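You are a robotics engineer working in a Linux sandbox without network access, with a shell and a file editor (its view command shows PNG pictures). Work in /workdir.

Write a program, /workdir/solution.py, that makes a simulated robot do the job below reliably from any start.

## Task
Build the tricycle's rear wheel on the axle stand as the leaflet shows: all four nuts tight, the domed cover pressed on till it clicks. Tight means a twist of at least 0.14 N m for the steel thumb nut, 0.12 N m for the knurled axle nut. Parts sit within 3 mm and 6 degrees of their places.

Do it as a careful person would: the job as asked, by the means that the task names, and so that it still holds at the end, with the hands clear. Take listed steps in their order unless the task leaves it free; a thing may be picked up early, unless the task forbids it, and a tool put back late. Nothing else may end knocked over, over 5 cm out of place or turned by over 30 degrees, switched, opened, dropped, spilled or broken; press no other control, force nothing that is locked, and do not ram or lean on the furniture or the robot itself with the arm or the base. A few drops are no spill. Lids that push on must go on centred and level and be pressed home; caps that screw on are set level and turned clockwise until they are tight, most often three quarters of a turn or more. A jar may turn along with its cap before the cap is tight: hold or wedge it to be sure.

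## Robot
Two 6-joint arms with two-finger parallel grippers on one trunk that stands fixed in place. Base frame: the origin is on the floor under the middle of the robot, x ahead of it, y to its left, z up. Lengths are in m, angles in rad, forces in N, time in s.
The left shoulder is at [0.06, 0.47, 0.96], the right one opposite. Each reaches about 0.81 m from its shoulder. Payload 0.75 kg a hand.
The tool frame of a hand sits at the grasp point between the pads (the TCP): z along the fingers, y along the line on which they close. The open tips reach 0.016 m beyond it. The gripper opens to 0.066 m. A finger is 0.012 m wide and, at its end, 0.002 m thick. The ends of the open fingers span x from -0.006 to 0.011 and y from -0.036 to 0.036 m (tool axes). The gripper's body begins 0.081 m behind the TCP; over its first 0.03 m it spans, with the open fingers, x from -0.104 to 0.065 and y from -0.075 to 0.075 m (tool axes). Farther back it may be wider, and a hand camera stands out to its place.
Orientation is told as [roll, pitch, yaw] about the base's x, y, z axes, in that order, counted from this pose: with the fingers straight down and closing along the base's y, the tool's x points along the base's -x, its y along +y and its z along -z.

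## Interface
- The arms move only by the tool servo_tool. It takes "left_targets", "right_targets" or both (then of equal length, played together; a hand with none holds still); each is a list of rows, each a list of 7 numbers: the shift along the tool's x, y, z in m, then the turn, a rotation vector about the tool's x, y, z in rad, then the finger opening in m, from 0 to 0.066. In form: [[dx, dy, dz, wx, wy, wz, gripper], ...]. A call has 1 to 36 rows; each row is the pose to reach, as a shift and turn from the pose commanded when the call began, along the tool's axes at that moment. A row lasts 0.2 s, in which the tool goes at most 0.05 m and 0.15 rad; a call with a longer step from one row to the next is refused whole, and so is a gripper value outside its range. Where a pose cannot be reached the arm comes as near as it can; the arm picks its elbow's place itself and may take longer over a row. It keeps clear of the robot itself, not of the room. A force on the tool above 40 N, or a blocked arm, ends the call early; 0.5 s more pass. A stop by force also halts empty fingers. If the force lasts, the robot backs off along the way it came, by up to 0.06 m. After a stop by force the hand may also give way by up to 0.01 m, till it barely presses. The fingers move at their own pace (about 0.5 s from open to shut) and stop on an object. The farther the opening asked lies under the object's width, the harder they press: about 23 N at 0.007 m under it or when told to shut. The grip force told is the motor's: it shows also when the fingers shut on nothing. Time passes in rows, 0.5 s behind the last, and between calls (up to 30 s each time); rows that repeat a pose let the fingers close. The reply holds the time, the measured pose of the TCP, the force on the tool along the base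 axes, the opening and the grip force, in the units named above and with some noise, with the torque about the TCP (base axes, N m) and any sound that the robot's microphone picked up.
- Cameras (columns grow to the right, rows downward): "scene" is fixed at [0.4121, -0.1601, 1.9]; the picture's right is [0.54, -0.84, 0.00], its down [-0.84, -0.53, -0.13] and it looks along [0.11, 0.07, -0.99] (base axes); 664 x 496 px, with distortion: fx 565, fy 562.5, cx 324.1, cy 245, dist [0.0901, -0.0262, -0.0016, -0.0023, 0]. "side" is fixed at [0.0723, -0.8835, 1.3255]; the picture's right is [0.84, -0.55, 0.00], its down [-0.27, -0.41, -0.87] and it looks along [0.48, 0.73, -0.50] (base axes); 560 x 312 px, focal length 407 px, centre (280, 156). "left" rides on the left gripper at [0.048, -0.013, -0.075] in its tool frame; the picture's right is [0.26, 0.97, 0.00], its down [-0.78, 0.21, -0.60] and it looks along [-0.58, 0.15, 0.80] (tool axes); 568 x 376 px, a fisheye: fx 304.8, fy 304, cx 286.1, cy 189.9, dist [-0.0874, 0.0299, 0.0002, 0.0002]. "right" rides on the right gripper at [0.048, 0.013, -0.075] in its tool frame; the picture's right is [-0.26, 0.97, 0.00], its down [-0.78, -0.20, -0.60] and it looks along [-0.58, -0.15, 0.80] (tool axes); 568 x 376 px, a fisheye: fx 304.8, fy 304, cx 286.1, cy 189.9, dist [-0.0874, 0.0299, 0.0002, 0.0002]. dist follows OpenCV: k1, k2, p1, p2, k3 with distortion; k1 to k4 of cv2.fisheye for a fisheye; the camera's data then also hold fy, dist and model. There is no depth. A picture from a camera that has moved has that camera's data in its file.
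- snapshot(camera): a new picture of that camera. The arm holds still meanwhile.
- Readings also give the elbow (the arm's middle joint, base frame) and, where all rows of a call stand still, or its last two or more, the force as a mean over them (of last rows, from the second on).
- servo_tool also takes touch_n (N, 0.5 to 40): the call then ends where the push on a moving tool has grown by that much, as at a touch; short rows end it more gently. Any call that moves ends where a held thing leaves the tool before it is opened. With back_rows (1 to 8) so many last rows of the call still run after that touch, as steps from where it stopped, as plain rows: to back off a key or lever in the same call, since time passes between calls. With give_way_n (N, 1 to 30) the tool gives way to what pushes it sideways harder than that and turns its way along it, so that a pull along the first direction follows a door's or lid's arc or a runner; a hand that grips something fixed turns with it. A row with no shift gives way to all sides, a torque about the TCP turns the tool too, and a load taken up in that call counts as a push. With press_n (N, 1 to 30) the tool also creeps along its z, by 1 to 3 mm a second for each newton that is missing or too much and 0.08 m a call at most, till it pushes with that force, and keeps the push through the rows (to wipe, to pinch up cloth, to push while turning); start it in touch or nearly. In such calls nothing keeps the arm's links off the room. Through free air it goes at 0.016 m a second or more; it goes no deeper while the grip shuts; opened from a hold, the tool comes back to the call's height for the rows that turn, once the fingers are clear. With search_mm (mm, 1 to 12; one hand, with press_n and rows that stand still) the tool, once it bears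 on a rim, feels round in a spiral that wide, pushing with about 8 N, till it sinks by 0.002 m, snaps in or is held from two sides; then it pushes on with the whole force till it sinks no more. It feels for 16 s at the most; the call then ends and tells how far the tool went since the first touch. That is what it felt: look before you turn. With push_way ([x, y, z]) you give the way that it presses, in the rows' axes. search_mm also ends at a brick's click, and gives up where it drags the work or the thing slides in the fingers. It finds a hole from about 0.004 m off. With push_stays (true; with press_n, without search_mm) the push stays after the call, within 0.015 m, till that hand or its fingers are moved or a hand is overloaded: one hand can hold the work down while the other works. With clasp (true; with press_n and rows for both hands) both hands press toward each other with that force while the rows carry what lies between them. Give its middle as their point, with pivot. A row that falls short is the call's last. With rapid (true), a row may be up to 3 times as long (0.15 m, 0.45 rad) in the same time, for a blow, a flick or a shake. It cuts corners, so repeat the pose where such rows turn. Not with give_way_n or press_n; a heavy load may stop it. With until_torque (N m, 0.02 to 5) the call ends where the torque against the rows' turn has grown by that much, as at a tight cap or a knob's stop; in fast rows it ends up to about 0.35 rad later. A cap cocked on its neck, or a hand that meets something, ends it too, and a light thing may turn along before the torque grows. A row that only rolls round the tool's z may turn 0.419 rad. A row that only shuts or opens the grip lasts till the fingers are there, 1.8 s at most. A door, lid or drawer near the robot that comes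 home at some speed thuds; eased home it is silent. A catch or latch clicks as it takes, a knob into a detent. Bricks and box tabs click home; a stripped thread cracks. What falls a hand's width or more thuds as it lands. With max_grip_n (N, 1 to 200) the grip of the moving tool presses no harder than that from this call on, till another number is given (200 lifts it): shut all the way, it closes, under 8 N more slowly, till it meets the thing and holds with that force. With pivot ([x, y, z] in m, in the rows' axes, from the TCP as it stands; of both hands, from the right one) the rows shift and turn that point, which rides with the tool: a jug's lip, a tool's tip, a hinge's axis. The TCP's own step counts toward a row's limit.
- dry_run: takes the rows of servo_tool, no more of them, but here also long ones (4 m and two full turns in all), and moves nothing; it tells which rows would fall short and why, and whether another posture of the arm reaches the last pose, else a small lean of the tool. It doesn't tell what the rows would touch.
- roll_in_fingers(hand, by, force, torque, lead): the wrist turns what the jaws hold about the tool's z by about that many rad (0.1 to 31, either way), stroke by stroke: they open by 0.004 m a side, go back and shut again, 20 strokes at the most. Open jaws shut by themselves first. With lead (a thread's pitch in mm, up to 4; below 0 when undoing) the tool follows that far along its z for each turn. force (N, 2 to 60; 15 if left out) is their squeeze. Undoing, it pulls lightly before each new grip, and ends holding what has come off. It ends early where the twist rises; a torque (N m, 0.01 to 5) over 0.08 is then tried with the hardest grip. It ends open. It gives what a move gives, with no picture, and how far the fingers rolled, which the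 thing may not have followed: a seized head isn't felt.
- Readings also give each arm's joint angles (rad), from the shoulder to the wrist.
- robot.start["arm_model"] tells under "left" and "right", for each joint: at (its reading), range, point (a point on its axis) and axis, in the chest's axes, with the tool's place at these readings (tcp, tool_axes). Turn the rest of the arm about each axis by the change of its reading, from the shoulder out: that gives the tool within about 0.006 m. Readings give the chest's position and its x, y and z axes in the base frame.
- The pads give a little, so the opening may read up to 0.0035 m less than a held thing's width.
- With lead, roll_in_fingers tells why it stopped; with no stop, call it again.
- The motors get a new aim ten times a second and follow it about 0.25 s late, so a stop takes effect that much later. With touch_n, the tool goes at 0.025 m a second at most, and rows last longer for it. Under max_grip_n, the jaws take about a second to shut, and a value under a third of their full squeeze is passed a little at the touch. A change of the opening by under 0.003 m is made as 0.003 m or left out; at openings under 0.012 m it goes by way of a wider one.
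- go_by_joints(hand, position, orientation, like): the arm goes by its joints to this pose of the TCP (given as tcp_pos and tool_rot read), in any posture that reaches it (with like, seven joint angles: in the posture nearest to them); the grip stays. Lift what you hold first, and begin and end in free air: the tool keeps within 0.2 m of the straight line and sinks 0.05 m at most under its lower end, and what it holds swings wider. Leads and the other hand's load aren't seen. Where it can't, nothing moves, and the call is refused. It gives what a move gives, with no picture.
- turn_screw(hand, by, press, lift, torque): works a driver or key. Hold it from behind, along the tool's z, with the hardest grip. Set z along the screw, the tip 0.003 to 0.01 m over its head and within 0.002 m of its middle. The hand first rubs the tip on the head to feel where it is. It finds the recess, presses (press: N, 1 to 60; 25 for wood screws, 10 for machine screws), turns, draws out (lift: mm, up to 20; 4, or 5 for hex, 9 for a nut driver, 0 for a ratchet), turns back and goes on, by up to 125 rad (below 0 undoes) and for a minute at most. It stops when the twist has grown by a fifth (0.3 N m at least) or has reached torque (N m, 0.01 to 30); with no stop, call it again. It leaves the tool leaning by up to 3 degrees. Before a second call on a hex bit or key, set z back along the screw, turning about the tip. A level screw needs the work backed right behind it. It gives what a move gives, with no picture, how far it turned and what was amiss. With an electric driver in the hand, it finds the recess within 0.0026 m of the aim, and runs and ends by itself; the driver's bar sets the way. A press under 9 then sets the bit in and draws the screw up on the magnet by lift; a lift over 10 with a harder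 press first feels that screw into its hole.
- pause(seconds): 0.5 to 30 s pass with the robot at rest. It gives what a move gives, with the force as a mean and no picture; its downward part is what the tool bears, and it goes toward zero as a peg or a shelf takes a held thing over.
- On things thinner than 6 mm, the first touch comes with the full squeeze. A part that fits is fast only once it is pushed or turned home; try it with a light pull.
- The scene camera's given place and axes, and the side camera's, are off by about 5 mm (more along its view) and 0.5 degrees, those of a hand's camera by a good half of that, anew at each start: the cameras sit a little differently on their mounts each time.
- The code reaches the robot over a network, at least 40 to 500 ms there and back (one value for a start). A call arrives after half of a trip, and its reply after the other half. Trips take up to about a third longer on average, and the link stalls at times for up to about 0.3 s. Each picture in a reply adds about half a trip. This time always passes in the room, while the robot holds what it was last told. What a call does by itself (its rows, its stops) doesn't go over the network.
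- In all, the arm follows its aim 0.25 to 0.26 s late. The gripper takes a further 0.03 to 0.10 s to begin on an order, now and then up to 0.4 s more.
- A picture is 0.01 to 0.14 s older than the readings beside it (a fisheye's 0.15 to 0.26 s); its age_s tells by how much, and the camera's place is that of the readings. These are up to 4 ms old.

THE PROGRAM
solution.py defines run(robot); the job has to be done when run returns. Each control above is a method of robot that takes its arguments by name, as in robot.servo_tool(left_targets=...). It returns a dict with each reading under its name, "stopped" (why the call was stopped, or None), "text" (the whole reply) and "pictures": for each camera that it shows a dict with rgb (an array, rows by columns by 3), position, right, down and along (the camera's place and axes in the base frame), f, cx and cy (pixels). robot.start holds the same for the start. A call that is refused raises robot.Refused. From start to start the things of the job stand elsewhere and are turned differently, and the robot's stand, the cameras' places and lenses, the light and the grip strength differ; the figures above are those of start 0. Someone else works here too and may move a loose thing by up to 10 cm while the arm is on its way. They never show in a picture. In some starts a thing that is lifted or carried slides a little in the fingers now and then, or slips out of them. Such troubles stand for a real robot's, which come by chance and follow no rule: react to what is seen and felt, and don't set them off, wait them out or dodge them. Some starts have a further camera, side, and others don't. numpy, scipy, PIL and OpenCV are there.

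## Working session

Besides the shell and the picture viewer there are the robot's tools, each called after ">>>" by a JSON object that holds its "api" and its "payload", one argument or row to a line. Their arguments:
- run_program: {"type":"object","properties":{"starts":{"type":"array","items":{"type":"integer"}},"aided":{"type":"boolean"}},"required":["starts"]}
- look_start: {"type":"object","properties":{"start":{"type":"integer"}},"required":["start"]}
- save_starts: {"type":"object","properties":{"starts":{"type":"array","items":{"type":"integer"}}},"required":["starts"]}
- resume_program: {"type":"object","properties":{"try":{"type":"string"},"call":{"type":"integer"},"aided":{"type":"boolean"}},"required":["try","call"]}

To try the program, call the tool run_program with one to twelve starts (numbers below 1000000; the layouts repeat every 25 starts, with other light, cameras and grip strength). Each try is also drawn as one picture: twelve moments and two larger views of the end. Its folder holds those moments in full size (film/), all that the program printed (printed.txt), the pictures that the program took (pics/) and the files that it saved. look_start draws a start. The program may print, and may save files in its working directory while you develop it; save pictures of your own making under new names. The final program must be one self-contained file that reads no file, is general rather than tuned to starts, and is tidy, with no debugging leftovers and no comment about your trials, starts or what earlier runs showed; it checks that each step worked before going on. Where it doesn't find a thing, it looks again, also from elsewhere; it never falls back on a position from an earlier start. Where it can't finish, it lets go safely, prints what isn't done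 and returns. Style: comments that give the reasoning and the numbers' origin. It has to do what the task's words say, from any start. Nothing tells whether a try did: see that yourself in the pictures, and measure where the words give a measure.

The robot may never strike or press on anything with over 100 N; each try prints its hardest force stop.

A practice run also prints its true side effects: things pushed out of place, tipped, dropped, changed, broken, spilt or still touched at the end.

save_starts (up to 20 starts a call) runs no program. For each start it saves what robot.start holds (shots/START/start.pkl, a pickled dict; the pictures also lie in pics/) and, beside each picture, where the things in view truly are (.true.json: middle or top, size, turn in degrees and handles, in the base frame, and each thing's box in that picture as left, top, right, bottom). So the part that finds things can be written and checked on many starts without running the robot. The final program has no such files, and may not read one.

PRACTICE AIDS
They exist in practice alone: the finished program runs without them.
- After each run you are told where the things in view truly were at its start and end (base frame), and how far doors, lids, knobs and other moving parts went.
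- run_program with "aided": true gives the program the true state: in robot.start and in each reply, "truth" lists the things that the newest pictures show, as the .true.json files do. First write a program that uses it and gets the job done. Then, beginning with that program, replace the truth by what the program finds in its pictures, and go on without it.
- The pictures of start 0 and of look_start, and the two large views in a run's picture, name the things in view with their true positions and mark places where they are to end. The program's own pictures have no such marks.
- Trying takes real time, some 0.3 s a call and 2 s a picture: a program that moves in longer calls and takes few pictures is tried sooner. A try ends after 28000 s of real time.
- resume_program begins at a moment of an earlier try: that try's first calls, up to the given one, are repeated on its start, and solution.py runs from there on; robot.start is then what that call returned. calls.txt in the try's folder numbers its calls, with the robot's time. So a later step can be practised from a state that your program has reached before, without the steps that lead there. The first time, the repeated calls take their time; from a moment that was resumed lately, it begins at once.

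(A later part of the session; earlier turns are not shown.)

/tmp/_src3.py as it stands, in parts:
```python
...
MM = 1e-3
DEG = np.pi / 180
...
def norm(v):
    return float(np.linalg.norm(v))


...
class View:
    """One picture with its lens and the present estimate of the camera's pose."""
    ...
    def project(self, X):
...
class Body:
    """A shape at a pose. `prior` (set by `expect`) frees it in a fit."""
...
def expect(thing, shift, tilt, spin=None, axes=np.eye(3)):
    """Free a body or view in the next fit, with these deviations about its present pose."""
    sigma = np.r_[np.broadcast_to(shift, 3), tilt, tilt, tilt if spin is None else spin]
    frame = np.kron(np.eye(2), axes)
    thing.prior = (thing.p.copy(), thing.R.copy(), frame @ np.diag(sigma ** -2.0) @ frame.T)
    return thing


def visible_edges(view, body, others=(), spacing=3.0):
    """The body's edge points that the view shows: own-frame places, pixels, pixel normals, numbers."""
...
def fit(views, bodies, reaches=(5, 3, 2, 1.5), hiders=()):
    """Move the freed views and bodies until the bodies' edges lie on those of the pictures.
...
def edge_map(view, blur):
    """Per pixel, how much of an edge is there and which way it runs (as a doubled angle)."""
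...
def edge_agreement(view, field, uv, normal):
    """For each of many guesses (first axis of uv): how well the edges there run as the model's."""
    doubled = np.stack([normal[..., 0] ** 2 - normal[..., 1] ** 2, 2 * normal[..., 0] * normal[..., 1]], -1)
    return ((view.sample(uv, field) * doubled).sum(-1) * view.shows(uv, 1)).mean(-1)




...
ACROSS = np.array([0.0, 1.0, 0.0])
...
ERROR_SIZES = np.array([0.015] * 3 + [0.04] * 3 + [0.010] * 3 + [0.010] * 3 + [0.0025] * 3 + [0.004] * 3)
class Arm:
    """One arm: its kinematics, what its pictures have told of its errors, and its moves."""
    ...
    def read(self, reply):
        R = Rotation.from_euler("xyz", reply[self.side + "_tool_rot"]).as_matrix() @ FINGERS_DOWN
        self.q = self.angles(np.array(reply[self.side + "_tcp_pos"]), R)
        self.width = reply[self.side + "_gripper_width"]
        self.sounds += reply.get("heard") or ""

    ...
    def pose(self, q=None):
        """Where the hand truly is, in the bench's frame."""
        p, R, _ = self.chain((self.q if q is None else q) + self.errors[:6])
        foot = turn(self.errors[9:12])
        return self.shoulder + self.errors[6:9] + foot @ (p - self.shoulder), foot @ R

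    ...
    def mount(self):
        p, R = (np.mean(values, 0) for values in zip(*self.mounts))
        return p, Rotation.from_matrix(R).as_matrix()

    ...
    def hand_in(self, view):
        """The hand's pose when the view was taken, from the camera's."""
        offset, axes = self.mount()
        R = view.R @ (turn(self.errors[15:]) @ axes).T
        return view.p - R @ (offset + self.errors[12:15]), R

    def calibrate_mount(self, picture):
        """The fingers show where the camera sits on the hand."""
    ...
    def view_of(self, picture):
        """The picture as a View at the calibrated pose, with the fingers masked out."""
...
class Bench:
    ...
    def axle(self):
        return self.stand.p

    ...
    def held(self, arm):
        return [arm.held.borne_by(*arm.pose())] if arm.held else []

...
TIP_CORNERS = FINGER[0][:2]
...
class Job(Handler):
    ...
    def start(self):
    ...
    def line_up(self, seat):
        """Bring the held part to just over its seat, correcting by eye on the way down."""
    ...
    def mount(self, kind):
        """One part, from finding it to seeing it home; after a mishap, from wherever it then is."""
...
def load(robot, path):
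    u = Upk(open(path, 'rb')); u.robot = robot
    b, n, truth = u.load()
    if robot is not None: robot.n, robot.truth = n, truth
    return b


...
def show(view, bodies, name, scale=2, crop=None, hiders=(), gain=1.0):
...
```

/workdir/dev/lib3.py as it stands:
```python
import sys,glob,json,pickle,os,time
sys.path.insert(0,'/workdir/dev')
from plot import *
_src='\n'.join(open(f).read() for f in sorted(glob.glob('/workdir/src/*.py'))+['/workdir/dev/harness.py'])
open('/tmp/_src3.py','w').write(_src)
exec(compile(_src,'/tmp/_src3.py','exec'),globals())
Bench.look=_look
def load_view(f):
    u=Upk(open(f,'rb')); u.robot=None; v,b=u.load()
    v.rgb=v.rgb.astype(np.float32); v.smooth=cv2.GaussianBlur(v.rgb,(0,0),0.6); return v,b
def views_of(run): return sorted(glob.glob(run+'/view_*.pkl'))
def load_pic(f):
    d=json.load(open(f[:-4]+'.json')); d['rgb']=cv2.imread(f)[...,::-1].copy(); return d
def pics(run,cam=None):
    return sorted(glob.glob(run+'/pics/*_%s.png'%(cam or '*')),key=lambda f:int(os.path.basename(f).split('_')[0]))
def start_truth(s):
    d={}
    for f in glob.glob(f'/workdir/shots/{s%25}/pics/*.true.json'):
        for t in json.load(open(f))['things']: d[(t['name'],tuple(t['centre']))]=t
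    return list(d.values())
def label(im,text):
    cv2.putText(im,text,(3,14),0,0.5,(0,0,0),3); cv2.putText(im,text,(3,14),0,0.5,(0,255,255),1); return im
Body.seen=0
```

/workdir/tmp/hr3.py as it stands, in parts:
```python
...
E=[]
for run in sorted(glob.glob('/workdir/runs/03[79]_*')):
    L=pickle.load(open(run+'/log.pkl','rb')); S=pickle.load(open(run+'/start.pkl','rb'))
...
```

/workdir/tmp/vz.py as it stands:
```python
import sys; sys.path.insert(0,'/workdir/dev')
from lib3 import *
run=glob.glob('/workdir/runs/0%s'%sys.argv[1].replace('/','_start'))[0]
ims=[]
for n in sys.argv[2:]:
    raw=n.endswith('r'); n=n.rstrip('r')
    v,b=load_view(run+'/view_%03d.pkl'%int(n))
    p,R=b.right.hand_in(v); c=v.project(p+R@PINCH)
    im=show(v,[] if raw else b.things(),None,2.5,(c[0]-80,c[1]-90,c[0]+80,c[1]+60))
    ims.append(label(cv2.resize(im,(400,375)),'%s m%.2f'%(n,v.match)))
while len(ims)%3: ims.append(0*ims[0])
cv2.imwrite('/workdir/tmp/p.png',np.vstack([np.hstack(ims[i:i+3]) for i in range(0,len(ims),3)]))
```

View /workdir/tmp/p.png

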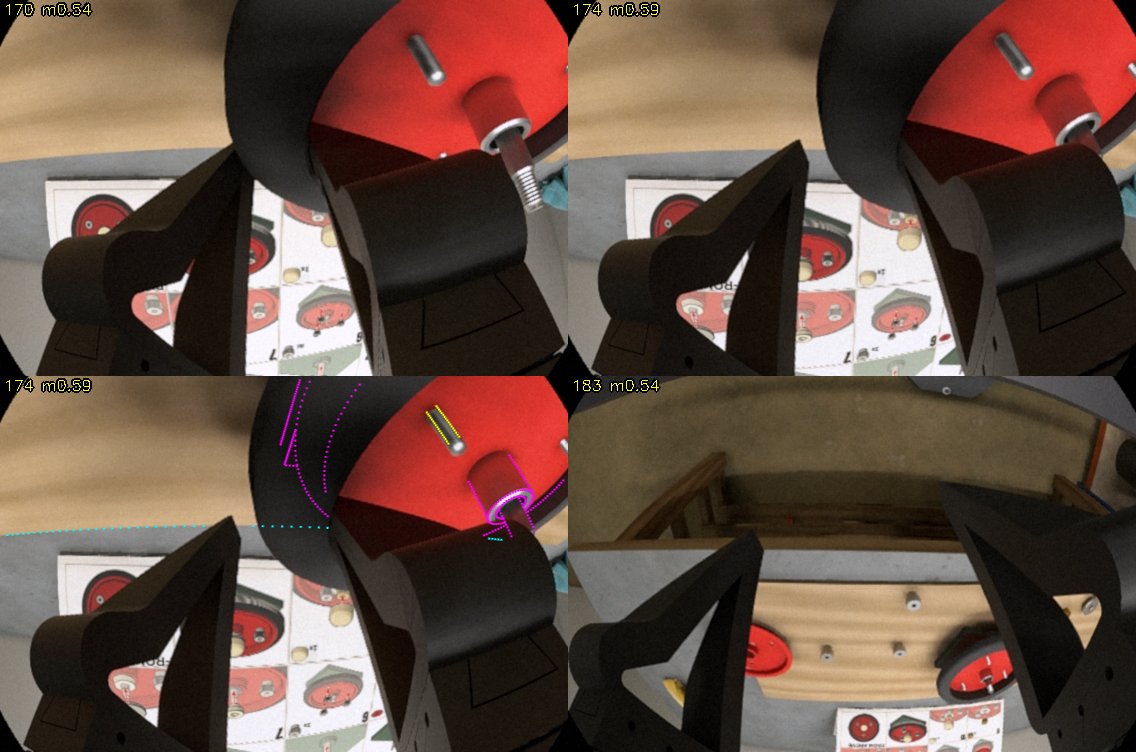

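```bash
cd /workdir; cat > tmp/ty.py <<'E'
import sys,re; sys.path.insert(0,'/workdir/dev')
from lib3 import *
for run in sorted(glob.glob('/workdir/runs/039_*')+glob.glob('/workdir/runs/04[12]_*')):
    txt=open(run+'/out.txt').read()
    for m in re.finditer(r'put on tyre.*?line_up(.*?)\[(\d+)\]   slide_on \[(.*?)\].*?\[(\d+)\]   hold m (\S+).*? z (\S+) tilt (\S+).*?gauge (.*?)\n',txt,re.S):
        v,b=load_view(run+'/view_%03d.pkl'%int(m[4]))
        if not b.right.held: continue
        p,R=b.right.pose(); t,=b.held(b.right)
        side=np.sign(b.right.held.p[1]); X=p+(TIP_CORNERS+ACROSS*side*b.right.width/2)@R.T
        loc=(X-t.p)@t.R
        g=re.search(r'\] tilt (\S+).* z (\S+) tilt (\S+)',m[8])
        print(run[-12:],'slant %.0f'%(np.arccos(-R[2,2])/DEG),'wig',m[1].count('wiggle'),'end',m[3],'tips over tyre %.1f'%(loc[:,2].min()/MM),'tip z %.1f'%((X[:,2].min()-b.axle[2])/MM),'true',m[6],m[7],'after',g and g.groups()[1:])
E
python3 tmp/ty.py
```

```text
/039_start53 slant 31 wig 0 end -0.3 -0.1 40.9 tips over tyre 10.6 tip z 51.5 true 40.3 1 after ('39.3', '0')
/039_start57 slant 25 wig 0 end  1.5 -0.2 39.7 tips over tyre 8.2 tip z 48.0 true 39.3 1 after None
/039_start58 slant 19 wig 0 end -1.1  0.4 38.8 tips over tyre 9.7 tip z 48.7 true 38.3 0 after ('39.3', '0')
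/039_start63 slant 22 wig 2 end  3.3 -0.4 41.9 tips over tyre 5.9 tip z 47.7 true 43.3 1 after None
/039_start63 slant 0 wig 0 end -0.1  0.4 39.7 tips over tyre 9.0 tip z 48.4 true 40.3 0 after ('39.3', '0')
/039_start64 slant 26 wig 0 end  0.3  0.7 38.  tips over tyre 14.2 tip z 52.6 true 38.3 1 after ('39.3', '0')
/039_start65 slant 29 wig 0 end  0.2  0.5 38.8 tips over tyre 15.4 tip z 54.3 true 38.3 0 after ('39.3', '0')
/039_start69 slant 27 wig 1 end  2.  -0.7 39.  tips over tyre 11.9 tip z 50.9 true 39.3 1 after ('39.3', '0')
/039_start71 slant 41 wig 1 end  0.8 -1.1 39.4 tips over tyre 9.6 tip z 49.5 true 38.3 2 after ('39.3', '0')
/039_start73 slant 20 wig 0 end  1.5  0.9 38.4 tips over tyre 9.2 tip z 47.4 true 38.3 1 after ('39.3', '0')
/039_start79 slant 0 wig 0 end  0.  -0.1 40.6 tips over tyre 7.8 tip z 48.4 true 39.3 0 after ('39.3', '0')
/039_start86 slant 0 wig 0 end  0.9 -0.2 39.2 tips over tyre 10.2 tip z 49.2 true 38.3 0 after ('39.3', '0')
/039_start93 slant 40 wig 0 end  1.  -0.4 40.4 tips over tyre 8.8 tip z 49.4 true 39.3 1 after ('39.3', '0')
041_start100 slant 32 wig 0 end  0.4 -1.1 40.9 tips over tyre 8.4 tip z 49.4 true 40.3 0 after ('39.3', '0')
041_start101 slant 1 wig 0 end -0.5 -0.8 40.2 tips over tyre 7.9 tip z 48.7 true 39.3 0 after ('39.3', '0')
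041_start104 slant 1 wig 2 end  2.2  0.2 40.7 tips over tyre 8.6 tip z 49.3 true 37.3 4 after ('39.3', '0')
041_start105 slant 31 wig 0 end  0.6 -0.8 39.7 tips over tyre 9.4 tip z 49.6 true 39.3 1 after ('39.3', '0')
041_start106 slant 32 wig 1 end  0.3  0.2 39.9 tips over tyre 8.7 tip z 49.0 true 40.3 0 after ('39.3', '0')
041_start109 slant 41 wig 1 end  1.4 -1.4 39.2 tips over tyre 8.5 tip z 47.7 true 37.3 2 after ('39.3', '0')
041_start110 slant 19 wig 0 end  1.3  0.3 38.9 tips over tyre 8.9 tip z 48.0 true 38.3 0 after ('39.3', '0')
041_start113 slant 0 wig 0 end  0.3 -0.6 39.5 tips over tyre 9.7 tip z 48.7 true 39.3 0 after ('39.3', '0')
041_start114 slant 20 wig 0 end -1.1 -0.8 40.  tips over tyre 9.3 tip z 49.3 true 39.3 1 after ('39.3', '0')
041_start117 slant 30 wig 1 end -0.  -1.6 39.2 tips over tyre 8.0 tip z 47.4 true 37.3 2 after ('39.3', '0')
041_start120 slant 36 wig 0 end  0.5 -0.2 39.6 tips over tyre 9.5 tip z 49.3 true 39.3 1 after ('39.3', '0')
041_start124 slant 30 wig 0 end  0.8 -0.  39.9 tips over tyre 8.3 tip z 48.2 true 40.3 0 after ('39.3', '0')
042_start127 slant 35 wig 0 end  0.3 -1.1 40.8 tips over tyre 9.3 tip z 50.6 true 41.3 0 after ('39.3', '0')
042_start128 slant 32 wig 0 end -0.2 -0.1 39.  tips over tyre 8.4 tip z 47.7 true 39.3 0 after ('39.3', '0')
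042_start132 slant 25 wig 0 end  1.5  0.1 39.6 tips over tyre 8.5 tip z 48.4 true 39.3 1 after ('39.3', '0')
042_start133 slant 30 wig 0 end  0.3  0.1 39.  tips over tyre 10.5 tip z 49.4 true 38.3 0 after ('39.3', '0')
042_start136 slant 1 wig 0 end -0.  -0.2 40.5 tips over tyre 8.8 tip z 48.8 true 40.3 0 after ('39.3', '0')
042_start137 slant 1 wig 0 end  0.7  0.3 38.6 tips over tyre 8.2 tip z 46.8 true 38.3 1 after ('39.3', '0')
042_start140 slant 31 wig 2 end  1.8 -0.8 41.9 tips over tyre 8.4 tip z 50.9 true 39.3 1 after ('32.3', '5')
042_start140 slant 2 wig 0 end  0.3  0.2 40.2 tips over tyre 14.1 tip z 54.8 true 38.3 1 after ('39.3', '0')
042_start141 slant 30 wig 0 end  1.  -0.8 39.8 tips over tyre 8.2 tip z 48.3 true 40.3 1 after ('39.3', '0')
042_start143 slant 39 wig 1 end -0.5 -2.  40.2 tips over tyre 9.9 tip z 51.0 true 38.3 1 after ('39.3', '0')
042_start144 slant 15 wig 0 end -1.   0.3 39.6 tips over tyre 9.5 tip z 49.3 true 39.3 0 after ('39.3', '0')
042_start146 slant 40 wig 0 end -0.8  0.1 40.3 tips over tyre 8.8 tip z 49.6 true 41.3 0 after ('39.3', '0')
042_start147 slant 35 wig 0 end -1.3  0.7 40.2 tips over tyre 8.8 tip z 48.8 true 40.3 0 after ('39.3', '0')
```

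```bash
cd /workdir; grep -n -A62 "\[395\] stopped" runs/042_start140/out.txt | grep -v settle | cut -c1-165
```

```text
159:!  [395] stopped: stopped in row 9 (right hand): the held thing left the tool; the commanded pose is now the measured one
160-Trying again: stopped in row 9 (right hand): the held thing left the tool; the commanded pose is now the measured one.
161-== state mishap395 at call 395, t=886, cpu=83
162- [402] find_stand moved [0. 0. 0.]
163- [403]   gauge None
164- [405]   gauge None
165- [407]   gauge None
166- [413] pick thumb nut right at [ -25.9 -140.8    0. ] tilt 0 slant 20 az 50 seat ease 0.93
167- [415] view not placed
168- [423]   closed 18.7 of 19.8 27.9 moved [-0.6  0.6 -0.1]
169- [425] view not placed
170- [425]   hold m 0.19/0.17 n 106 shift [0. 0. 0.] turn [0. 0. 0.] w 18.7 est-true [ 3.5  9.7 -0.6] z 33.3 tilt 2 yaw 145.0
171- [425] put on thumb nut ease 0.93 angle 54
172- [427] stand shifted [5.9 5.8 0. ] match 0.57/0.55
173- [427]   hold m 0.27/0.19 n 117 shift [0. 0. 0.] turn [0. 0. 0.] w 18.7 est-true [ 6.4  7.8 -3.1] z 107.3 tilt 1 yaw 124.0
174- [433]   hold m 0.20/0.16 n 113 shift [0. 0. 0.] turn [0. 0. 0.] w 18.7 est-true [ 6.1  7.8 -3.9] z 74.3 tilt 1 yaw 120.0
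175- [438]   hold m 0.22/0.16 n 107 shift [0. 0. 0.] turn [0. 0. 0.] w 18.7 est-true [ 6.9  7.5 -3.9] z 70.3 tilt 1 yaw 119.0
176- [438]   line_up [-0.4  0.4 66.4] tilt [ 0.   0.1 -0.2]
177- [439]   slide_on [ 1.1  0.3 59.6] tilt [-0.  -0.2 -0.1]
178- [440]   hold m 0.22/0.20 n 108 shift [0. 0. 0.] turn [0. 0. 0.] w 18.7 est-true [ 7.3  8.1 -4.4] z 63.3 tilt 1 yaw 119.0
179- [441]   glide   az 24 -> 9 (9) [ 0.9 -1.2  2.1] Tz 0.08 w 18.7 t 973.6
180- [445]   gauge m 0.79/0.77 n 108 [-0.6  0.5 58.6] tilt 0.4 est-true [3.5 4.1 0.3] z 58.3 tilt 0 yaw 104.0
181- [445] screw
182- [445] turn wheel from 50 by -42
183- [447] stand shifted [0.1 2.3 0. ] match 0.50/0.47
185- [455] stand shifted [ 0.4 -3.8  0. ] match 0.58/0.48
186- [455]   now at 11
187- [457] stand shifted [-0.8  6.3  0. ] match 0.53/0.54
188- [470] stand shifted [2.1 0.9 0. ] match 0.47/0.48
189- [470]   gauge m 0.75/0.70 n 153 [-0.5 -0.7 58.2] tilt 0.7 est-true [4.5 7.4 0.9] z 57.3 tilt 0 yaw -25.0
190- [482] stand shifted [1.2 0.1 0. ] match 0.47/0.49
191- [482]   gauge m 0.74/0.71 n 151 [-0.2 -0.3 56.7] tilt 0.6 est-true [4.6 8.5 0.4] z 56.3 tilt 0 yaw -114.0
192- [493] stand shifted [ 1.9 -0.   0. ] match 0.49/0.50
193- [493]   gauge m 0.76/0.72 n 150 [ 0.   0.2 55.6] tilt 0.6 est-true [4.5 8.7 0.3] z 55.3 tilt 0 yaw 154.0
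194- [505] stand shifted [ 1.4 -0.1  0. ] match 0.48/0.48
195- [505]   gauge m 0.71/0.67 n 150 [ 0.9 -0.5 54.7] tilt 0.4 est-true [4.1 8.1 0.4] z 54.3 tilt 0 yaw 64.0
196- [514]   glide 0.07 STOP az 79 -> 60 (-11) [-1.4  5.6  0.7] Tz -0.04 w 18.5 t 1247.0
198- [518]   glide 0.2  az 80 -> -9 (-11) [ 0.8 20.2 -0.7] Tz 0.15 w 18.6 t 1259.8
199- [521]   glide 0.2  az 80 -> -8 (-11) [ 0.9 19.7 -0. ] Tz 0.23 w 18.6 t 1271.3
200- [524]   glide 0.14 STOP az 79 -> 60 (-11) [-1.5 14.3  0.4] Tz -0.05 w 18.6 t 1279.6
201- [527] tight after 6.7 turns
202- [528] stand shifted [2.1 0.1 0. ] match 0.50/0.50
203- [528]   gauge m 0.75/0.71 n 116 [-1.  -0.5 54.3] tilt 0.8 est-true [3.7 7.  1. ] z 53.3 tilt 0 yaw 18.0
204-== state 06 at call 528, t=1285, cpu=109
205-   real 64 min
206- [528] turn wheel from -12 by -58
208- [536]   closed 18.6 of 19.8 27.9 moved [ 0.2  0.2 -0. ]
209- [537]   glide   az 65 -> 4 (4) [-0.3 -1.6  0.5] Tz 0.09 w 18.5 t 1300.8
210- [541] stand shifted [-0.1 -4.9  0. ] match 0.55/0.51
211- [541]   now at -72
212- [543] pick thumb nut right at [   6.4 -165.8   20.1] tilt 180 slant 140 az -114 seat ease 0.00
213- [545] view not placed
216- [553]   closed 18.6 of 19.8 27.8 moved [-0.6 -2.5 -0.4]
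217- [555] view not placed
218- [555]   hold m 0.37/0.32 n 119 shift [0. 0. 0.] turn [0. 0. 0.] w 18.6 est-true [ 2.  11.5 -1. ] z 26.3 tilt 179 yaw 136.0
219- [555] set down right
220- [558]   hold m 0.37/0.26 n 124 shift [0. 0. 0.] turn [0. 0. 0.] w 18.6 est-true [ 2.  10.8  4.8] z 4.3 tilt 91 yaw 9.0
221-Trying again: something is in the way of the thumb nut.
```

```bash
cd /workdir; sed -n '98,158p;222,262p' runs/042_start140/out.txt | grep -v "settle\|glide\|stand shifted" | cut -c1-150
```

```text
 [227] pick drilled disc right at [  -4.7 -383.8   -0.2] tilt 0 slant 25 az -49 seat ease 0.74
 [237]   closed 30.7 of 32.2 27.9 moved [0.2 0.2 0.4]
 [239] view not placed
 [239]   hold m 0.35/0.32 n 323 shift [0. 0. 0.] turn [0. 0. 0.] w 30.7 est-true [ 3.4  0.5 -0.3] z 25.3 tilt 1 yaw -98.0
 [239] put on drilled disc ease 0.79 
 [241]   hold m 0.38/0.32 n 324 shift [0. 0. 0.] turn [0. 0. 0.] w 30.7 est-true [-1.3  5.9  0.4] z 98.3 tilt 1 yaw -10.0
 [247]   hold m 0.37/0.33 n 325 shift [0. 0. 0.] turn [0. 0. 0.] w 30.7 est-true [-1.   6.7  0.1] z 74.3 tilt 2 yaw -11.0
 [251]   hold m 0.38/0.33 n 322 shift [0. 0. 0.] turn [0. 0. 0.] w 30.5 est-true [-1.   7.3  0.5] z 66.3 tilt 2 yaw -8.0
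 [253]   hold m 0.41/0.36 n 321 shift [-0.  -0.5 -0.2] turn [-0.4 -0.4  0.6] w 30.5 est-true [-0.2  6.4  1. ] z 66.3 tilt 2 yaw -8.0
 [253]   line_up [ 0.6 -0.9 71.3] tilt [-0.4 -0.4  0.7]
 [255]   wiggle [-1.5  2.4 65.6] tilt [0.3 0.5 0.1]
 [257]   slide_on [ 0.1  2.  50.8] tilt [ 0.2 -0.3  0.3]
 [258]   hold m 0.39/0.35 n 260 shift [0. 0. 0.] turn [0. 0. 0.] w 30.5 est-true [-0.1  6.9  0.4] z 49.3 tilt 1 yaw -8.0
 [262]   gauge m 0.74/0.68 n 312 [ 0.4 -0.4 50.6] tilt 1.1 est-true [0.9 4.9 0.3] z 50.3 tilt 0 yaw -8.0
== state 04 at call 262, t=509, cpu=69
   real 20 min
 [264] pick thumb nut right at [-129.8 -144.5    0.1] tilt 0 slant 15 az 80 seat ease 0.90
 [270]   closed 18.6 of 19.8 28.3 moved [0.1 0.1 0.3]
 [272]   hold m 0.20/0.18 n 100 shift [0. 0. 0.] turn [0. 0. 0.] w 18.6 est-true [-2.8  1.7  0.2] z 33.3 tilt 0 yaw -122.0
 [272] put on thumb nut ease 0.82 angle -24
 [274]   hold m 0.29/0.24 n 113 shift [0. 0. 0.] turn [0. 0. 0.] w 18.6 est-true [-1.9  4.9 -1.2] z 106.3 tilt 0 yaw -170.0
 [278]   hold m 0.27/0.23 n 107 shift [0. 0. 0.] turn [0. 0. 0.] w 18.7 est-true [-2.6  4.6 -2.4] z 70.3 tilt 1 yaw -163.0
 [278]   line_up [-0.4 -0.  68.9] tilt [-0.1  0.1  0. ]
 [281]   wiggle [-0.2  1.9 59. ] tilt [ 0.3  0.1 -0.1]
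 [281]   slide_on [-0.2  1.9 59. ] tilt [ 0.3  0.1 -0.1]
 [282]   hold m 0.24/0.23 n 113 shift [0. 0. 0.] turn [0. 0. 0.] w 18.7 est-true [-2.6  4.4 -2.4] z 61.3 tilt 0 yaw -163.0
 [287]   gauge m 0.74/0.68 n 102 [ 1.  -2.2 57.3] tilt 2.1 est-true [-0.3  2.5 -1. ] z 58.3 tilt 0 yaw -176.0
 [287] screw
 [287] turn wheel from -19 by 27
 [299]   now at 4
 [315]   gauge m 0.72/0.69 n 152 [-0.4  0.4 56.5] tilt 0.6 est-true [-0.8  2.1 -0.8] z 57.3 tilt 0 yaw 108.0
 [326]   gauge m 0.73/0.70 n 150 [ 0.5 -1.  55.9] tilt 0.8 est-true [-1.   1.1 -0.4] z 56.3 tilt 0 yaw 5.0
 [337]   gauge m 0.71/0.69 n 152 [ 0.6 -1.4 55. ] tilt 0.8 est-true [-1.   1.2 -0.3] z 55.3 tilt 0 yaw -90.0
 [348]   gauge m 0.71/0.70 n 153 [ 0.4 -0.4 53.8] tilt 0.7 est-true [-1.2  1.5 -0.5] z 54.3 tilt 0 yaw 154.0
 [368] tight after 6.5 turns
 [369]   gauge m 0.71/0.65 n 116 [-0.5 -0.1 53.2] tilt 0.6 est-true [-1.2  0.2 -0.1] z 53.3 tilt 0 yaw 159.0
== state 05 at call 369, t=836, cpu=81
   real 39 min
 [369] turn wheel from -10 by -60
 [376]   closed 18.9 of 19.8 28.0 moved [ 0.3  1.7 -0.2]
 [381]   now at -70
 [383] pick thumb nut right at [ -19.  -257.8   -0.1] tilt 0 slant 20 az -20 seat ease 0.86
 [392]   closed 18.5 of 19.8 27.4 moved [0.  0.6 0.6]
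 [394]   hold m 0.35/0.27 n 118 shift [0. 0. 0.] turn [0. 0. 0.] w 18.5 est-true [ 0.6 -0.9 -2. ] z 33.3 tilt 0 yaw -121.0
 [394] put on thumb nut ease 0.85 angle 50
== state mishap560 at call 560, t=1358, cpu=116
 [564] set down right
 [567]   hold m 0.26/0.14 n 125 shift [0. 0. 0.] turn [0. 0. 0.] w 18.6 est-true [ 8.  -4.1  2.8] z 5.3 tilt 91 yaw -150.0
Trying again: something is in the way of the thumb nut.
== state mishap569 at call 569, t=1383, cpu=117
 [573] set down right
 [576]   hold m 0.44/0.30 n 123 shift [-1.   0.2 -0.4] turn [0.1 0.1 0.4] w 18.6 est-true [1.1 1.  1. ] z 10.3 tilt 90 yaw -11.0
Trying again: something is in the way of the thumb nut.
== state mishap578 at call 578, t=1408, cpu=118
 [582] set down right
 [584]   hold m 0.42/0.31 n 124 shift [-0.5  0.   0.1] turn [-0.   0.3 -0.1] w 18.6 est-true [-1.6 -0.4  1. ] z 13.3 tilt 90 yaw 9.0
Trying again: something is in the way of the thumb nut.
== state mishap586 at call 586, t=1420, cpu=118
 [590] set down right
 [592]   hold m 0.44/0.34 n 135 shift [-0.3 -0.2 -1. ] turn [-0.6  5.8 -0.6] w 18.6 est-true [-2.4 -0.1  1.2] z 18.3 tilt 90 yaw 9.0
 [599] pick thumb nut right at [-118.  -321.4    9.7] tilt 90 slant 45 az 99 seat ease 0.74
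 [610]   closed 18.8 of 19.8 27.8 moved [-0.2  1.5 -0.4]
 [612]   hold m 0.35/0.12 n 117 shift [0. 0. 0.] turn [0. 0. 0.] w 18.8 est-true [-3.6 -1.7  0.2] z 25.3 tilt 90 yaw 9.0
 [612] put on thumb nut ease 0.79 angle 48
 [614]   hold m 0.49/0.20 n 121 shift [ 0.7 -0.7 -0.1] turn [ 3.1 -0.2  0. ] w 18.8 est-true [-1.3  5.6  0.2] z 106.3 tilt 1 yaw -1.0
 [619]   hold m 0.41/0.15 n 121 shift [-0.3 -0.3 -0. ] turn [-0.1 -0.  -0. ] w 18.8 est-true [-1.4  5.5 -1. ] z 69.3 tilt 2 yaw 1.0
 [623]   hold m 0.45/0.27 n 125 shift [-0.4 -0.3  0.1] turn [-0.5  0.  -0. ] w 18.8 est-true [-1.9  4.1  0.1] z 68.3 tilt 2 yaw 1.0
 [629]   hold m 0.64/0.61 n 128 shift [ 1.1 -0.7 -0.4] turn [-1.1  0.7  0. ] w 18.8 est-true [-0.4  5.4  0.1] z 67.3 tilt 2 yaw 0.0
 [633]   line_up [-0.3 -0.5 67.1] tilt [ 0.1 -0.1  0. ]
 [634]   slide_on [ 2.2  0.3 58.9] tilt [-0.1 -0.4 -0.2]
 [635]   hold m 0.72/0.69 n 128 shift [ 0.  -0.   0.1] turn [-0.1 -1.1  0. ] w 18.8 est-true [-0.3  4.6 -0. ] z 59.3 tilt 1 yaw -1.0
 [640]   gauge m 0.75/0.69 n 131 [-0.1  0.1 58.3] tilt 0.2 est-true [-0.9  3.7  0. ] z 58.3 tilt 0 yaw -16.0
 [640] screw
 [640] turn wheel from 39 by -31
 [650]   now at 13
 [667]   gauge m 0.81/0.79 n 153 [ 0.5  1.  56.2] tilt 0.8 est-true [-4.1  5.3 -1.1] z 57.3 tilt 0 yaw -146.0
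 [678]   gauge m 0.75/0.71 n 153 [ 0.3  1.4 55.2] tilt 0.8 est-true [-4.8  5.7 -1.2] z 56.3 tilt 0 yaw 123.0
 [689]   gauge m 0.73/0.71 n 154 [ 1.1  0.3 54.4] tilt 1.1 est-true [-4.5  5.5 -0.9] z 55.3 tilt 0 yaw 33.0
```

```bash
cd /workdir; head -24 runs/042_start140/out.txt | cut -c1-150; python3 tmp/vz.py 42/140 272 274 394 614 629 635
```

```text
 [14] survey: missing []
   collar err [-0.   3.7 -1. ] tilt 31/38 m 0.78
   washer err [-1.3  2.8  0.2] tilt 0/0 m 0.81
   thumb nut err [-0.3 -2.4 -0.3] tilt 0/0 m 0.79
   axle nut err [-1.7  3.9 -0.3] tilt 0/0 m 0.70
== state 00 at call 14, t=39, cpu=25
 [17] pick collar left at [-207.   219.8    0.9] tilt 35 slant 30 az 179 seat ease 0.08
 [23]   closed 20.9 of 21.4 28.0 moved [-0.1  0.5 -0.1]
 [25]   hold m 0.71/0.63 n 103 shift [ 1.7 -0.3 -2.7] turn [-1.   1.4  0.1] w 20.9 est-true [-1.   4.5 -1.6] z 20.3 tilt 38 yaw -25.0
 [25] set down left
 [27]   hold m 0.75/0.70 n 105 shift [ 1.2  0.4 -0.4] turn [-0.5 -0.5 -0. ] w 20.9 est-true [-1.1  3.7 -1.5] z 23.3 tilt 2 yaw 140.0
 [35] pick collar right at [-158.7   96.2    0.1] tilt 0 slant 40 az 20 seat ease 0.39
      settle 6 [2.1 1.7 3.8] [ 0.4 -0.6  0.2]
 [45]   closed 20.2 of 21.4 28.2 moved [-0.8  0.6  0.2]
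 [47]   hold m 0.49/0.26 n 136 shift [-1.1 -2.4  1.1] turn [ 3.6  2.9 -0. ] w 20.2 est-true [-2.4  3.1  0.5] z 32.3 tilt 1 yaw 138.0
 [47] put on collar ease 0.39 
 [49] stand shifted [0.7 1.3 0. ] match 0.73/0.78
 [49]   hold m 0.56/0.35 n 134 shift [-0.4 -0.2  0.1] turn [-1.1  0.1 -0. ] w 20.2 est-true [-1.5  2.   0.8] z 102.3 tilt 6 yaw 137.0
      settle 5 [-0.3 -1.6  0.2] [-0.8  0.   0. ]
 [55]   hold m 0.65/0.51 n 132 shift [ 0.5 -0.5 -0.2] turn [-1.2  0.5 -0. ] w 20.2 est-true [-1.7  1.2  0.5] z 98.3 tilt 5 yaw 137.0
 [59]   hold m 0.71/0.62 n 130 shift [ 1.  -0.4 -0.2] turn [-2.3 -4.  -0. ] w 20.2 est-true [0.3 0.8 0.1] z 94.3 tilt 4 yaw 137.0
 [59]   line_up [ 1.7 -1.2 95.5] tilt [-2.3 -3.9 -0.1]
 [65]   slide_on [-0.6  0.6 24.9] tilt [-0.1  0.3  0.1]
 [66]   hold m 0.54/0.51 n 108 shift [-0.7  0.1  0.3] turn [-0.6  2.7 -0. ] w 20.0 est-true [-0.8  1.1 -0.1] z 24.3 tilt 4 yaw 136.0
```

View /workdir/tmp/p.png

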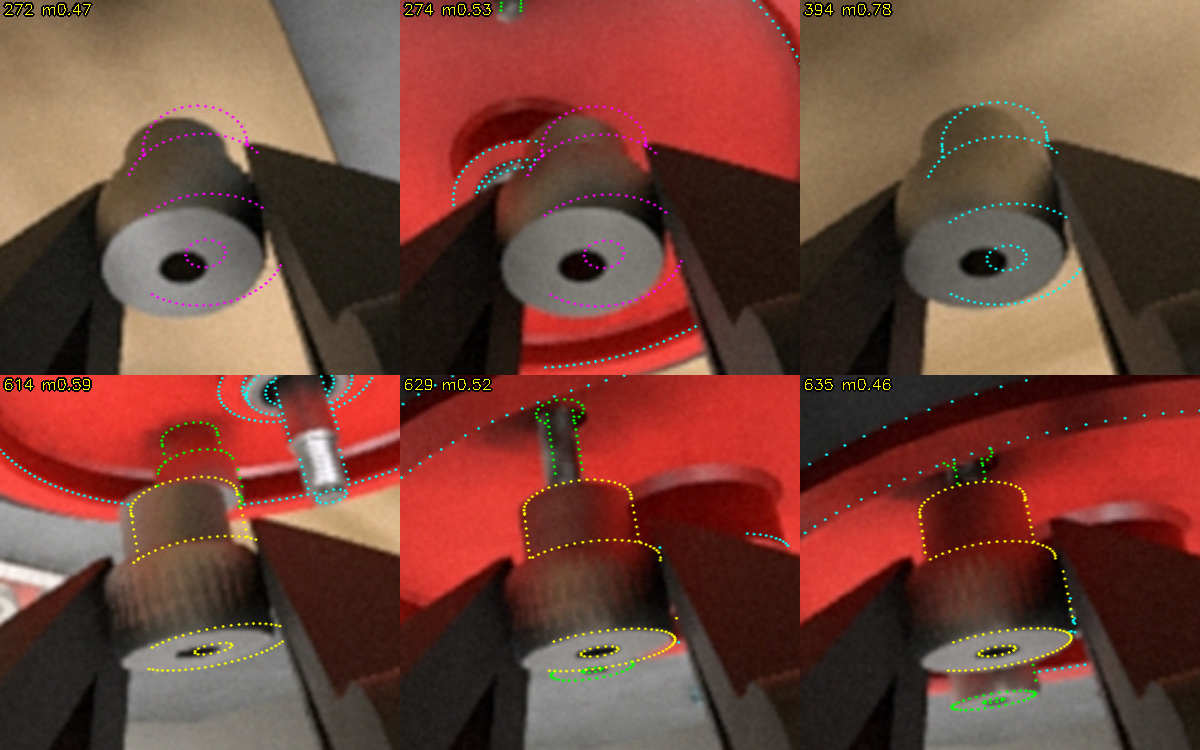

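```bash
cd /workdir; cat > tmp/mc.py <<'E'
import sys,re; sys.path.insert(0,'/workdir/dev')
from lib3 import *
run='/workdir/runs/042_start140'
for n in (5,7,14,47,82,170,183,272,629,900):
    f=[f for f in views_of(run) if int(f[-7:-4])>=n][0]; v,b=load_view(f)
    print(f[-7:-4],b.right.errors[12:15]/MM,b.right.errors[15:]/DEG,np.sqrt(np.diag(b.right.error_cov))[12:15]/MM)
S=pickle.load(open(run+'/start.pkl','rb'))
R=type('R',(),dict(start=S)); a=Arm(R,'right'); print(a.calibrate_mount(S['pictures']['right']),a.errors[12:15]/MM,a.errors[15:]/DEG)
ims=[]
def over(v,a):
    p,R=a.hand_in(v); return [Body(f'finger {s}',p+R@(ACROSS*s*a.width/2),R) for s in (1,-1)]
v=a.view_of(S['pictures']['right']); v.hidden[:]=False; ims.append(show(v,over(v,a),None,1.4,(100,100,568,376),gain=2))
for n in (272,):
    v,b=load_view(run+'/view_%03d.pkl'%n); v.hidden[:]=False; ims.append(show(v,over(v,b.right),None,1.4,(100,100,568,376),gain=2))
cv2.imwrite('/workdir/tmp/p.png',np.hstack(ims))
E
python3 tmp/mc.py
```

```text
005 [-1.7 -1.6  7. ] [-0.3  0.1 -0.5] [0.3 0.4 0.3]
007 [-1.7 -1.6  7. ] [-0.3  0.1 -0.5] [0.3 0.4 0.3]
014 [-1.7 -1.6  6.9] [-0.2  0.1 -0.5] [0.3 0.4 0.3]
047 [-1.6 -1.6  6.9] [-0.3  0.1 -0.5] [0.3 0.4 0.3]
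082 [-1.5 -1.2  6.7] [-0.1  0.  -0.4] [0.3 0.3 0.3]
170 [-1.5 -1.1  6.7] [ 0.   0.1 -0.4] [0.3 0.3 0.3]
183 [-1.4 -0.9  6.6] [ 0.   0.1 -0.4] [0.3 0.3 0.3]
272 [-1.3 -0.7  6.4] [ 0.1  0.1 -0.4] [0.3 0.3 0.3]
629 [-0.9 -0.1  5.5] [-0.   0.2 -0.4] [0.2 0.2 0.2]
922 [-0.8 -0.1  5.2] [-0.   0.2 -0.5] [0.1 0.2 0.2]
True [-1.7 -1.6  7. ] [-0.3  0.1 -0.5]
```

View /workdir/tmp/p.png

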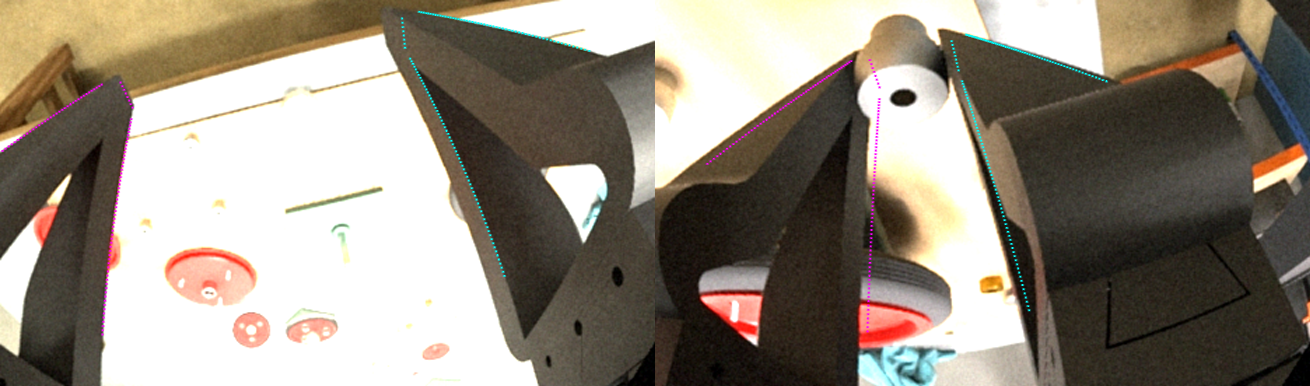

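```bash
cd /workdir; cat > tmp/mc2.py <<'E'
import sys,re; sys.path.insert(0,'/workdir/dev')
from lib3 import *
from scipy.ndimage import maximum_filter
seen={}
for f in sorted(glob.glob('/workdir/runs/*/start.pkl')+glob.glob('/workdir/shots/*/start.pkl')):
    k=int(re.search(r'(\d+)/start.pkl',f)[1])
    if k in seen: continue
    S=pickle.load(open(f,'rb'))
    if S.get('t',0)>0.5: continue
    seen[k]=f
pickle.dump(seen,open('/workdir/tmp/starts.pkl','wb'))
print(len(seen)); allv=[]
for k,f in sorted(seen.items()):
    S=pickle.load(open(f,'rb')); R=type('R',(),dict(start=S))
    for side in ('left','right'):
        self=Arm(R,side); picture=S['pictures'][side]
        view = self.view_of(picture); view.hidden = View(picture).hidden
        offset, axes = self.mount(); view.p, view.R = offset, axes
        fingers = [Body(f"finger {s}", ACROSS * s * self.width / 2) for s in (1, -1)]
        edges = [visible_edges(view, finger) for finger in fingers]
        points = np.vstack([finger.p + edge[0] for finger, edge in zip(fingers, edges)])
        G=np.mgrid[-8:8.1:0.8, -7:7.1:0.8, -9:9.1:1.5]; shifts = G.reshape(3, -1).T * MM
        score = edge_agreement(view, edge_map(view, 1.5), view.project(points - shifts[:, None]), np.vstack([edge[2] for edge in edges]))
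        s3=score.reshape(G.shape[1:]); pk=np.flatnonzero((s3>=maximum_filter(s3,3)).ravel()); pk=pk[np.argsort(-score[pk])][:6]
        out=[]
        for i in pk:
            view.p, view.R = offset, axes; expect(view, ERROR_SIZES[12], ERROR_SIZES[15]); view.p = offset + shifts[i]
            fit([view], fingers, (5, 4, 3, 2, 1.5))
            e=(view.p-offset)/MM
            if all(norm(e-o[2])>1 for o in out): out.append((score[i],view.match,e,[x.match for x in fingers]))
        allv.append(out[0][2])
        b=max(out,key=lambda o:o[1])
        if out[0][1]<0.88 or b is not out[0] or (len(out)>1 and sorted(o[1] for o in out)[-2]>b[1]-0.1):
            print(k,side,' | '.join('s%.2f m%.2f %s'%o[:3] for o in out[:3]))
print(np.std(allv,0),np.mean(allv,0),np.abs(allv).max(0))
E
python3 tmp/mc2.py
```

```text
70
1 right s0.75 m0.98 [-0.4  0.5 -2.8] | s0.60 m0.89 [-2.6 -3.8  5.1] | s0.47 m0.70 [-5.   2.2  8.2]
11 left s0.78 m0.98 [ 2.1 -2.7 -3.5] | s0.62 m0.89 [0.4 1.3 3. ] | s0.53 m0.72 [-2.8 -3.9  7.9]
20 left s0.67 m0.97 [-6.6 -1.9  0.3] | s0.51 m0.89 [-8.4  2.1  7.4] | s0.48 m0.71 [-5.1 -0.9 -4.5]
20 right s0.67 m0.98 [-0.5 -0.5 -0. ] | s0.61 m0.90 [-2.6 -4.9  7.6] | s0.45 m0.72 [-5.1  0.8 10.6]
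22 left s0.59 m0.82 [-1.9 -0.9 -2.1] | s0.51 m0.69 [-6.6 -2.9  9.6] | s0.42 m0.57 [-4.5  1.4  4.3]
53 right s0.59 m0.88 [ 0.8  1.1 -2.5] | s0.51 m0.81 [-1.4 -3.   5. ] | s0.48 m0.68 [-3.8  2.5  8.6]
54 left s0.68 m0.95 [ 0.7  2.2 -1.5] | s0.49 m0.85 [-1.6  6.5  6.5] | s0.44 m0.66 [-3.9  0.6  8.8]
86 right s0.76 m0.99 [ 2.8  3.6 -5.7] | s0.63 m0.90 [ 0.8 -0.5  1.3] | s0.51 m0.67 [-0.8  0.9  5.7]
101 right s0.73 m0.97 [-2.1  0.7  1.7] | s0.57 m0.89 [-4.1 -3.6  9.2] | s0.40 m0.52 [-1.   0.3  8.2]
106 left s0.75 m0.99 [ 2.  -6.3 -3.2] | s0.61 m0.90 [ 0.4 -2.5  3. ] | s0.41 m0.73 [-3.1 -7.4  8.6]
109 right s0.76 m0.99 [ 0.5  1.8 -1.5] | s0.58 m0.89 [-1.5 -2.4  5.6] | s0.48 m0.72 [-4.2  3.3  9.8]
110 right s0.68 m0.99 [-0.3  0.7 -3.7] | s0.60 m0.89 [-2.4 -3.4  3.7] | s0.43 m0.71 [-5.   2.2  7.6]
114 left s0.69 m0.99 [-1.8  0.1  1.9] | s0.51 m0.71 [-0.7 -1.8 -3. ] | s0.50 m0.89 [-4.   4.5  9.7]
117 right s0.70 m0.96 [ 0.8  3.9 -0.8] | s0.51 m0.87 [-0.9 -0.2  6. ] | s0.49 m0.69 [ 1.4  5.1 -3.3]
136 right s0.82 m0.96 [-5.  -1.4 -0. ] | s0.69 m0.87 [-7.1 -5.6  7.8] | s0.47 m0.52 [-3.5 -2.1  7.4]
140 right s0.58 m0.80 [-1.7 -1.6  7. ] | s0.58 m0.87 [ 0.3  2.5 -0. ] | s0.41 m0.52 [1.3 1.7 4.7]
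147 left s0.62 m0.80 [-3.1  0.1  9.2] | s0.49 m0.58 [-4.  -0.1  4.3] | s0.40 m0.49 [-5.7 -0.5 -5.4]
[2.7 1.9 3. ] [-0.   0.1  0.3] [7.9 6.3 9.2]
```

```bash
cd /workdir; ls runs/042_start147/pics | head -12; cat > tmp/mc3.py <<'E'
import sys,re; sys.path.insert(0,'/workdir/dev')
from lib3 import *
from scipy.ndimage import maximum_filter
def hyps(self,picture):
    view = View(picture)
    offset, axes = self.mount(); view.p, view.R = offset, axes
    fingers = [Body(f"finger {s}", ACROSS * s * self.width / 2) for s in (1, -1)]
    edges = [visible_edges(view, finger) for finger in fingers]
    points = np.vstack([finger.p + edge[0] for finger, edge in zip(fingers, edges)])
    G=np.mgrid[-8:8.1:0.8, -7:7.1:0.8, -9:9.1:1.5]; shifts = G.reshape(3, -1).T * MM
    score = edge_agreement(view, edge_map(view, 1.5), view.project(points - shifts[:, None]), np.vstack([edge[2] for edge in edges]))
    s3=score.reshape(G.shape[1:]); pk=np.flatnonzero((s3>=maximum_filter(s3,3)).ravel()); pk=pk[np.argsort(-score[pk])][:5]
    out=[]
    for i in pk:
        view.p, view.R = offset, axes; expect(view, ERROR_SIZES[12], ERROR_SIZES[15]); view.p = offset + shifts[i]
        fit([view], fingers, (5, 4, 3, 2, 1.5))
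        e=(view.p-offset)/MM
        if all(norm(e-o[2])>1 for o in out): out.append((score[i],view.match,e))
    return out
D=[];M=[]
for run in sorted(glob.glob('/workdir/runs/03[79]_*')+glob.glob('/workdir/runs/04[12]_*')):
    S=pickle.load(open(run+'/start.pkl','rb')); R=type('R',(),dict(start=S))
    if S['t']>0.5: continue
    for side in ('left','right'):
        a=Arm(R,side); a.view_of(S['pictures'][side]); h0=hyps(a,S['pictures'][side])
        P=[f for f in pics(run,side) if not os.path.basename(f).startswith('000')]
        h1=hyps(a,load_pic(P[0]))
        b0,b1=(max(h,key=lambda o:o[1]) for h in (h0,h1)); D.append(b1[2]-b0[2]); M.append((b0[1],b1[1],h1[0][0]-h1[1][0]))
        if norm(D[-1])>1 or b1[1]<0.93 or b1 is not h1[0]: print(run[-3:],side,os.path.basename(P[0]),'START',' | '.join('s%.2f m%.2f %s'%o for o in h0[:2]),'SURVEY',' | '.join('s%.2f m%.2f %s'%o for o in h1[:2]))
np.set_printoptions(precision=2); print(len(D),np.median(D,0),np.percentile(np.abs(D),90,axis=0)); print(np.percentile(M,(0,5,50),axis=0))
E
python3 tmp/mc3.py
```

```text
000_left.json
000_left.png
000_right.json
000_right.png
000_scene.json
000_scene.png
000_side.json
000_side.png
004_scene.json
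004_scene.png
006_right.json
006_right.png
t65 right 006_right.png START s0.81 m0.97 [-5.  -1.8  5.3] | s0.50 m0.69 [-2.7 -3.9 -1.4] SURVEY s0.77 m0.93 [-5.  -1.7  5.3] | s0.46 m0.67 [-3.6 -3.1  1. ]
t65 right 006_right.png START s0.81 m0.97 [-5.  -1.8  5.3] | s0.50 m0.69 [-2.7 -3.9 -1.4] SURVEY s0.77 m0.93 [-5.  -1.7  5.3] | s0.46 m0.67 [-3.7 -3.   1.2]
127 left 016_left.png START s0.81 m0.98 [-2.2  1.6 -1.7] | s0.60 m0.71 [-6.7 -0.4  9.8] SURVEY s0.74 m0.93 [-2.2  1.5 -1.7] | s0.59 m0.80 [-4.4  5.5  6.1]
140 left 015_left.png START s0.81 m0.96 [-1.8 -0.7  5. ] | s0.39 m0.49 [-2.9 -0.8 -2.3] SURVEY s0.79 m0.93 [-1.8 -0.8  4.9] | s0.36 m0.45 [ 0.4 -3.3 -4. ]
147 left 015_left.png START s0.62 m0.80 [-3.1  0.1  9.2] | s0.49 m0.58 [-4.  -0.1  4.3] SURVEY s0.70 m0.89 [-3.2 -0.   9.2] | s0.49 m0.65 [-1.4  1.6  3.9]
96 [-0.04 -0.01 -0.  ] [0.09 0.16 0.14]
[[0.8  0.89 0.02]
 [0.95 0.93 0.12]
 [0.98 0.97 0.19]]
```

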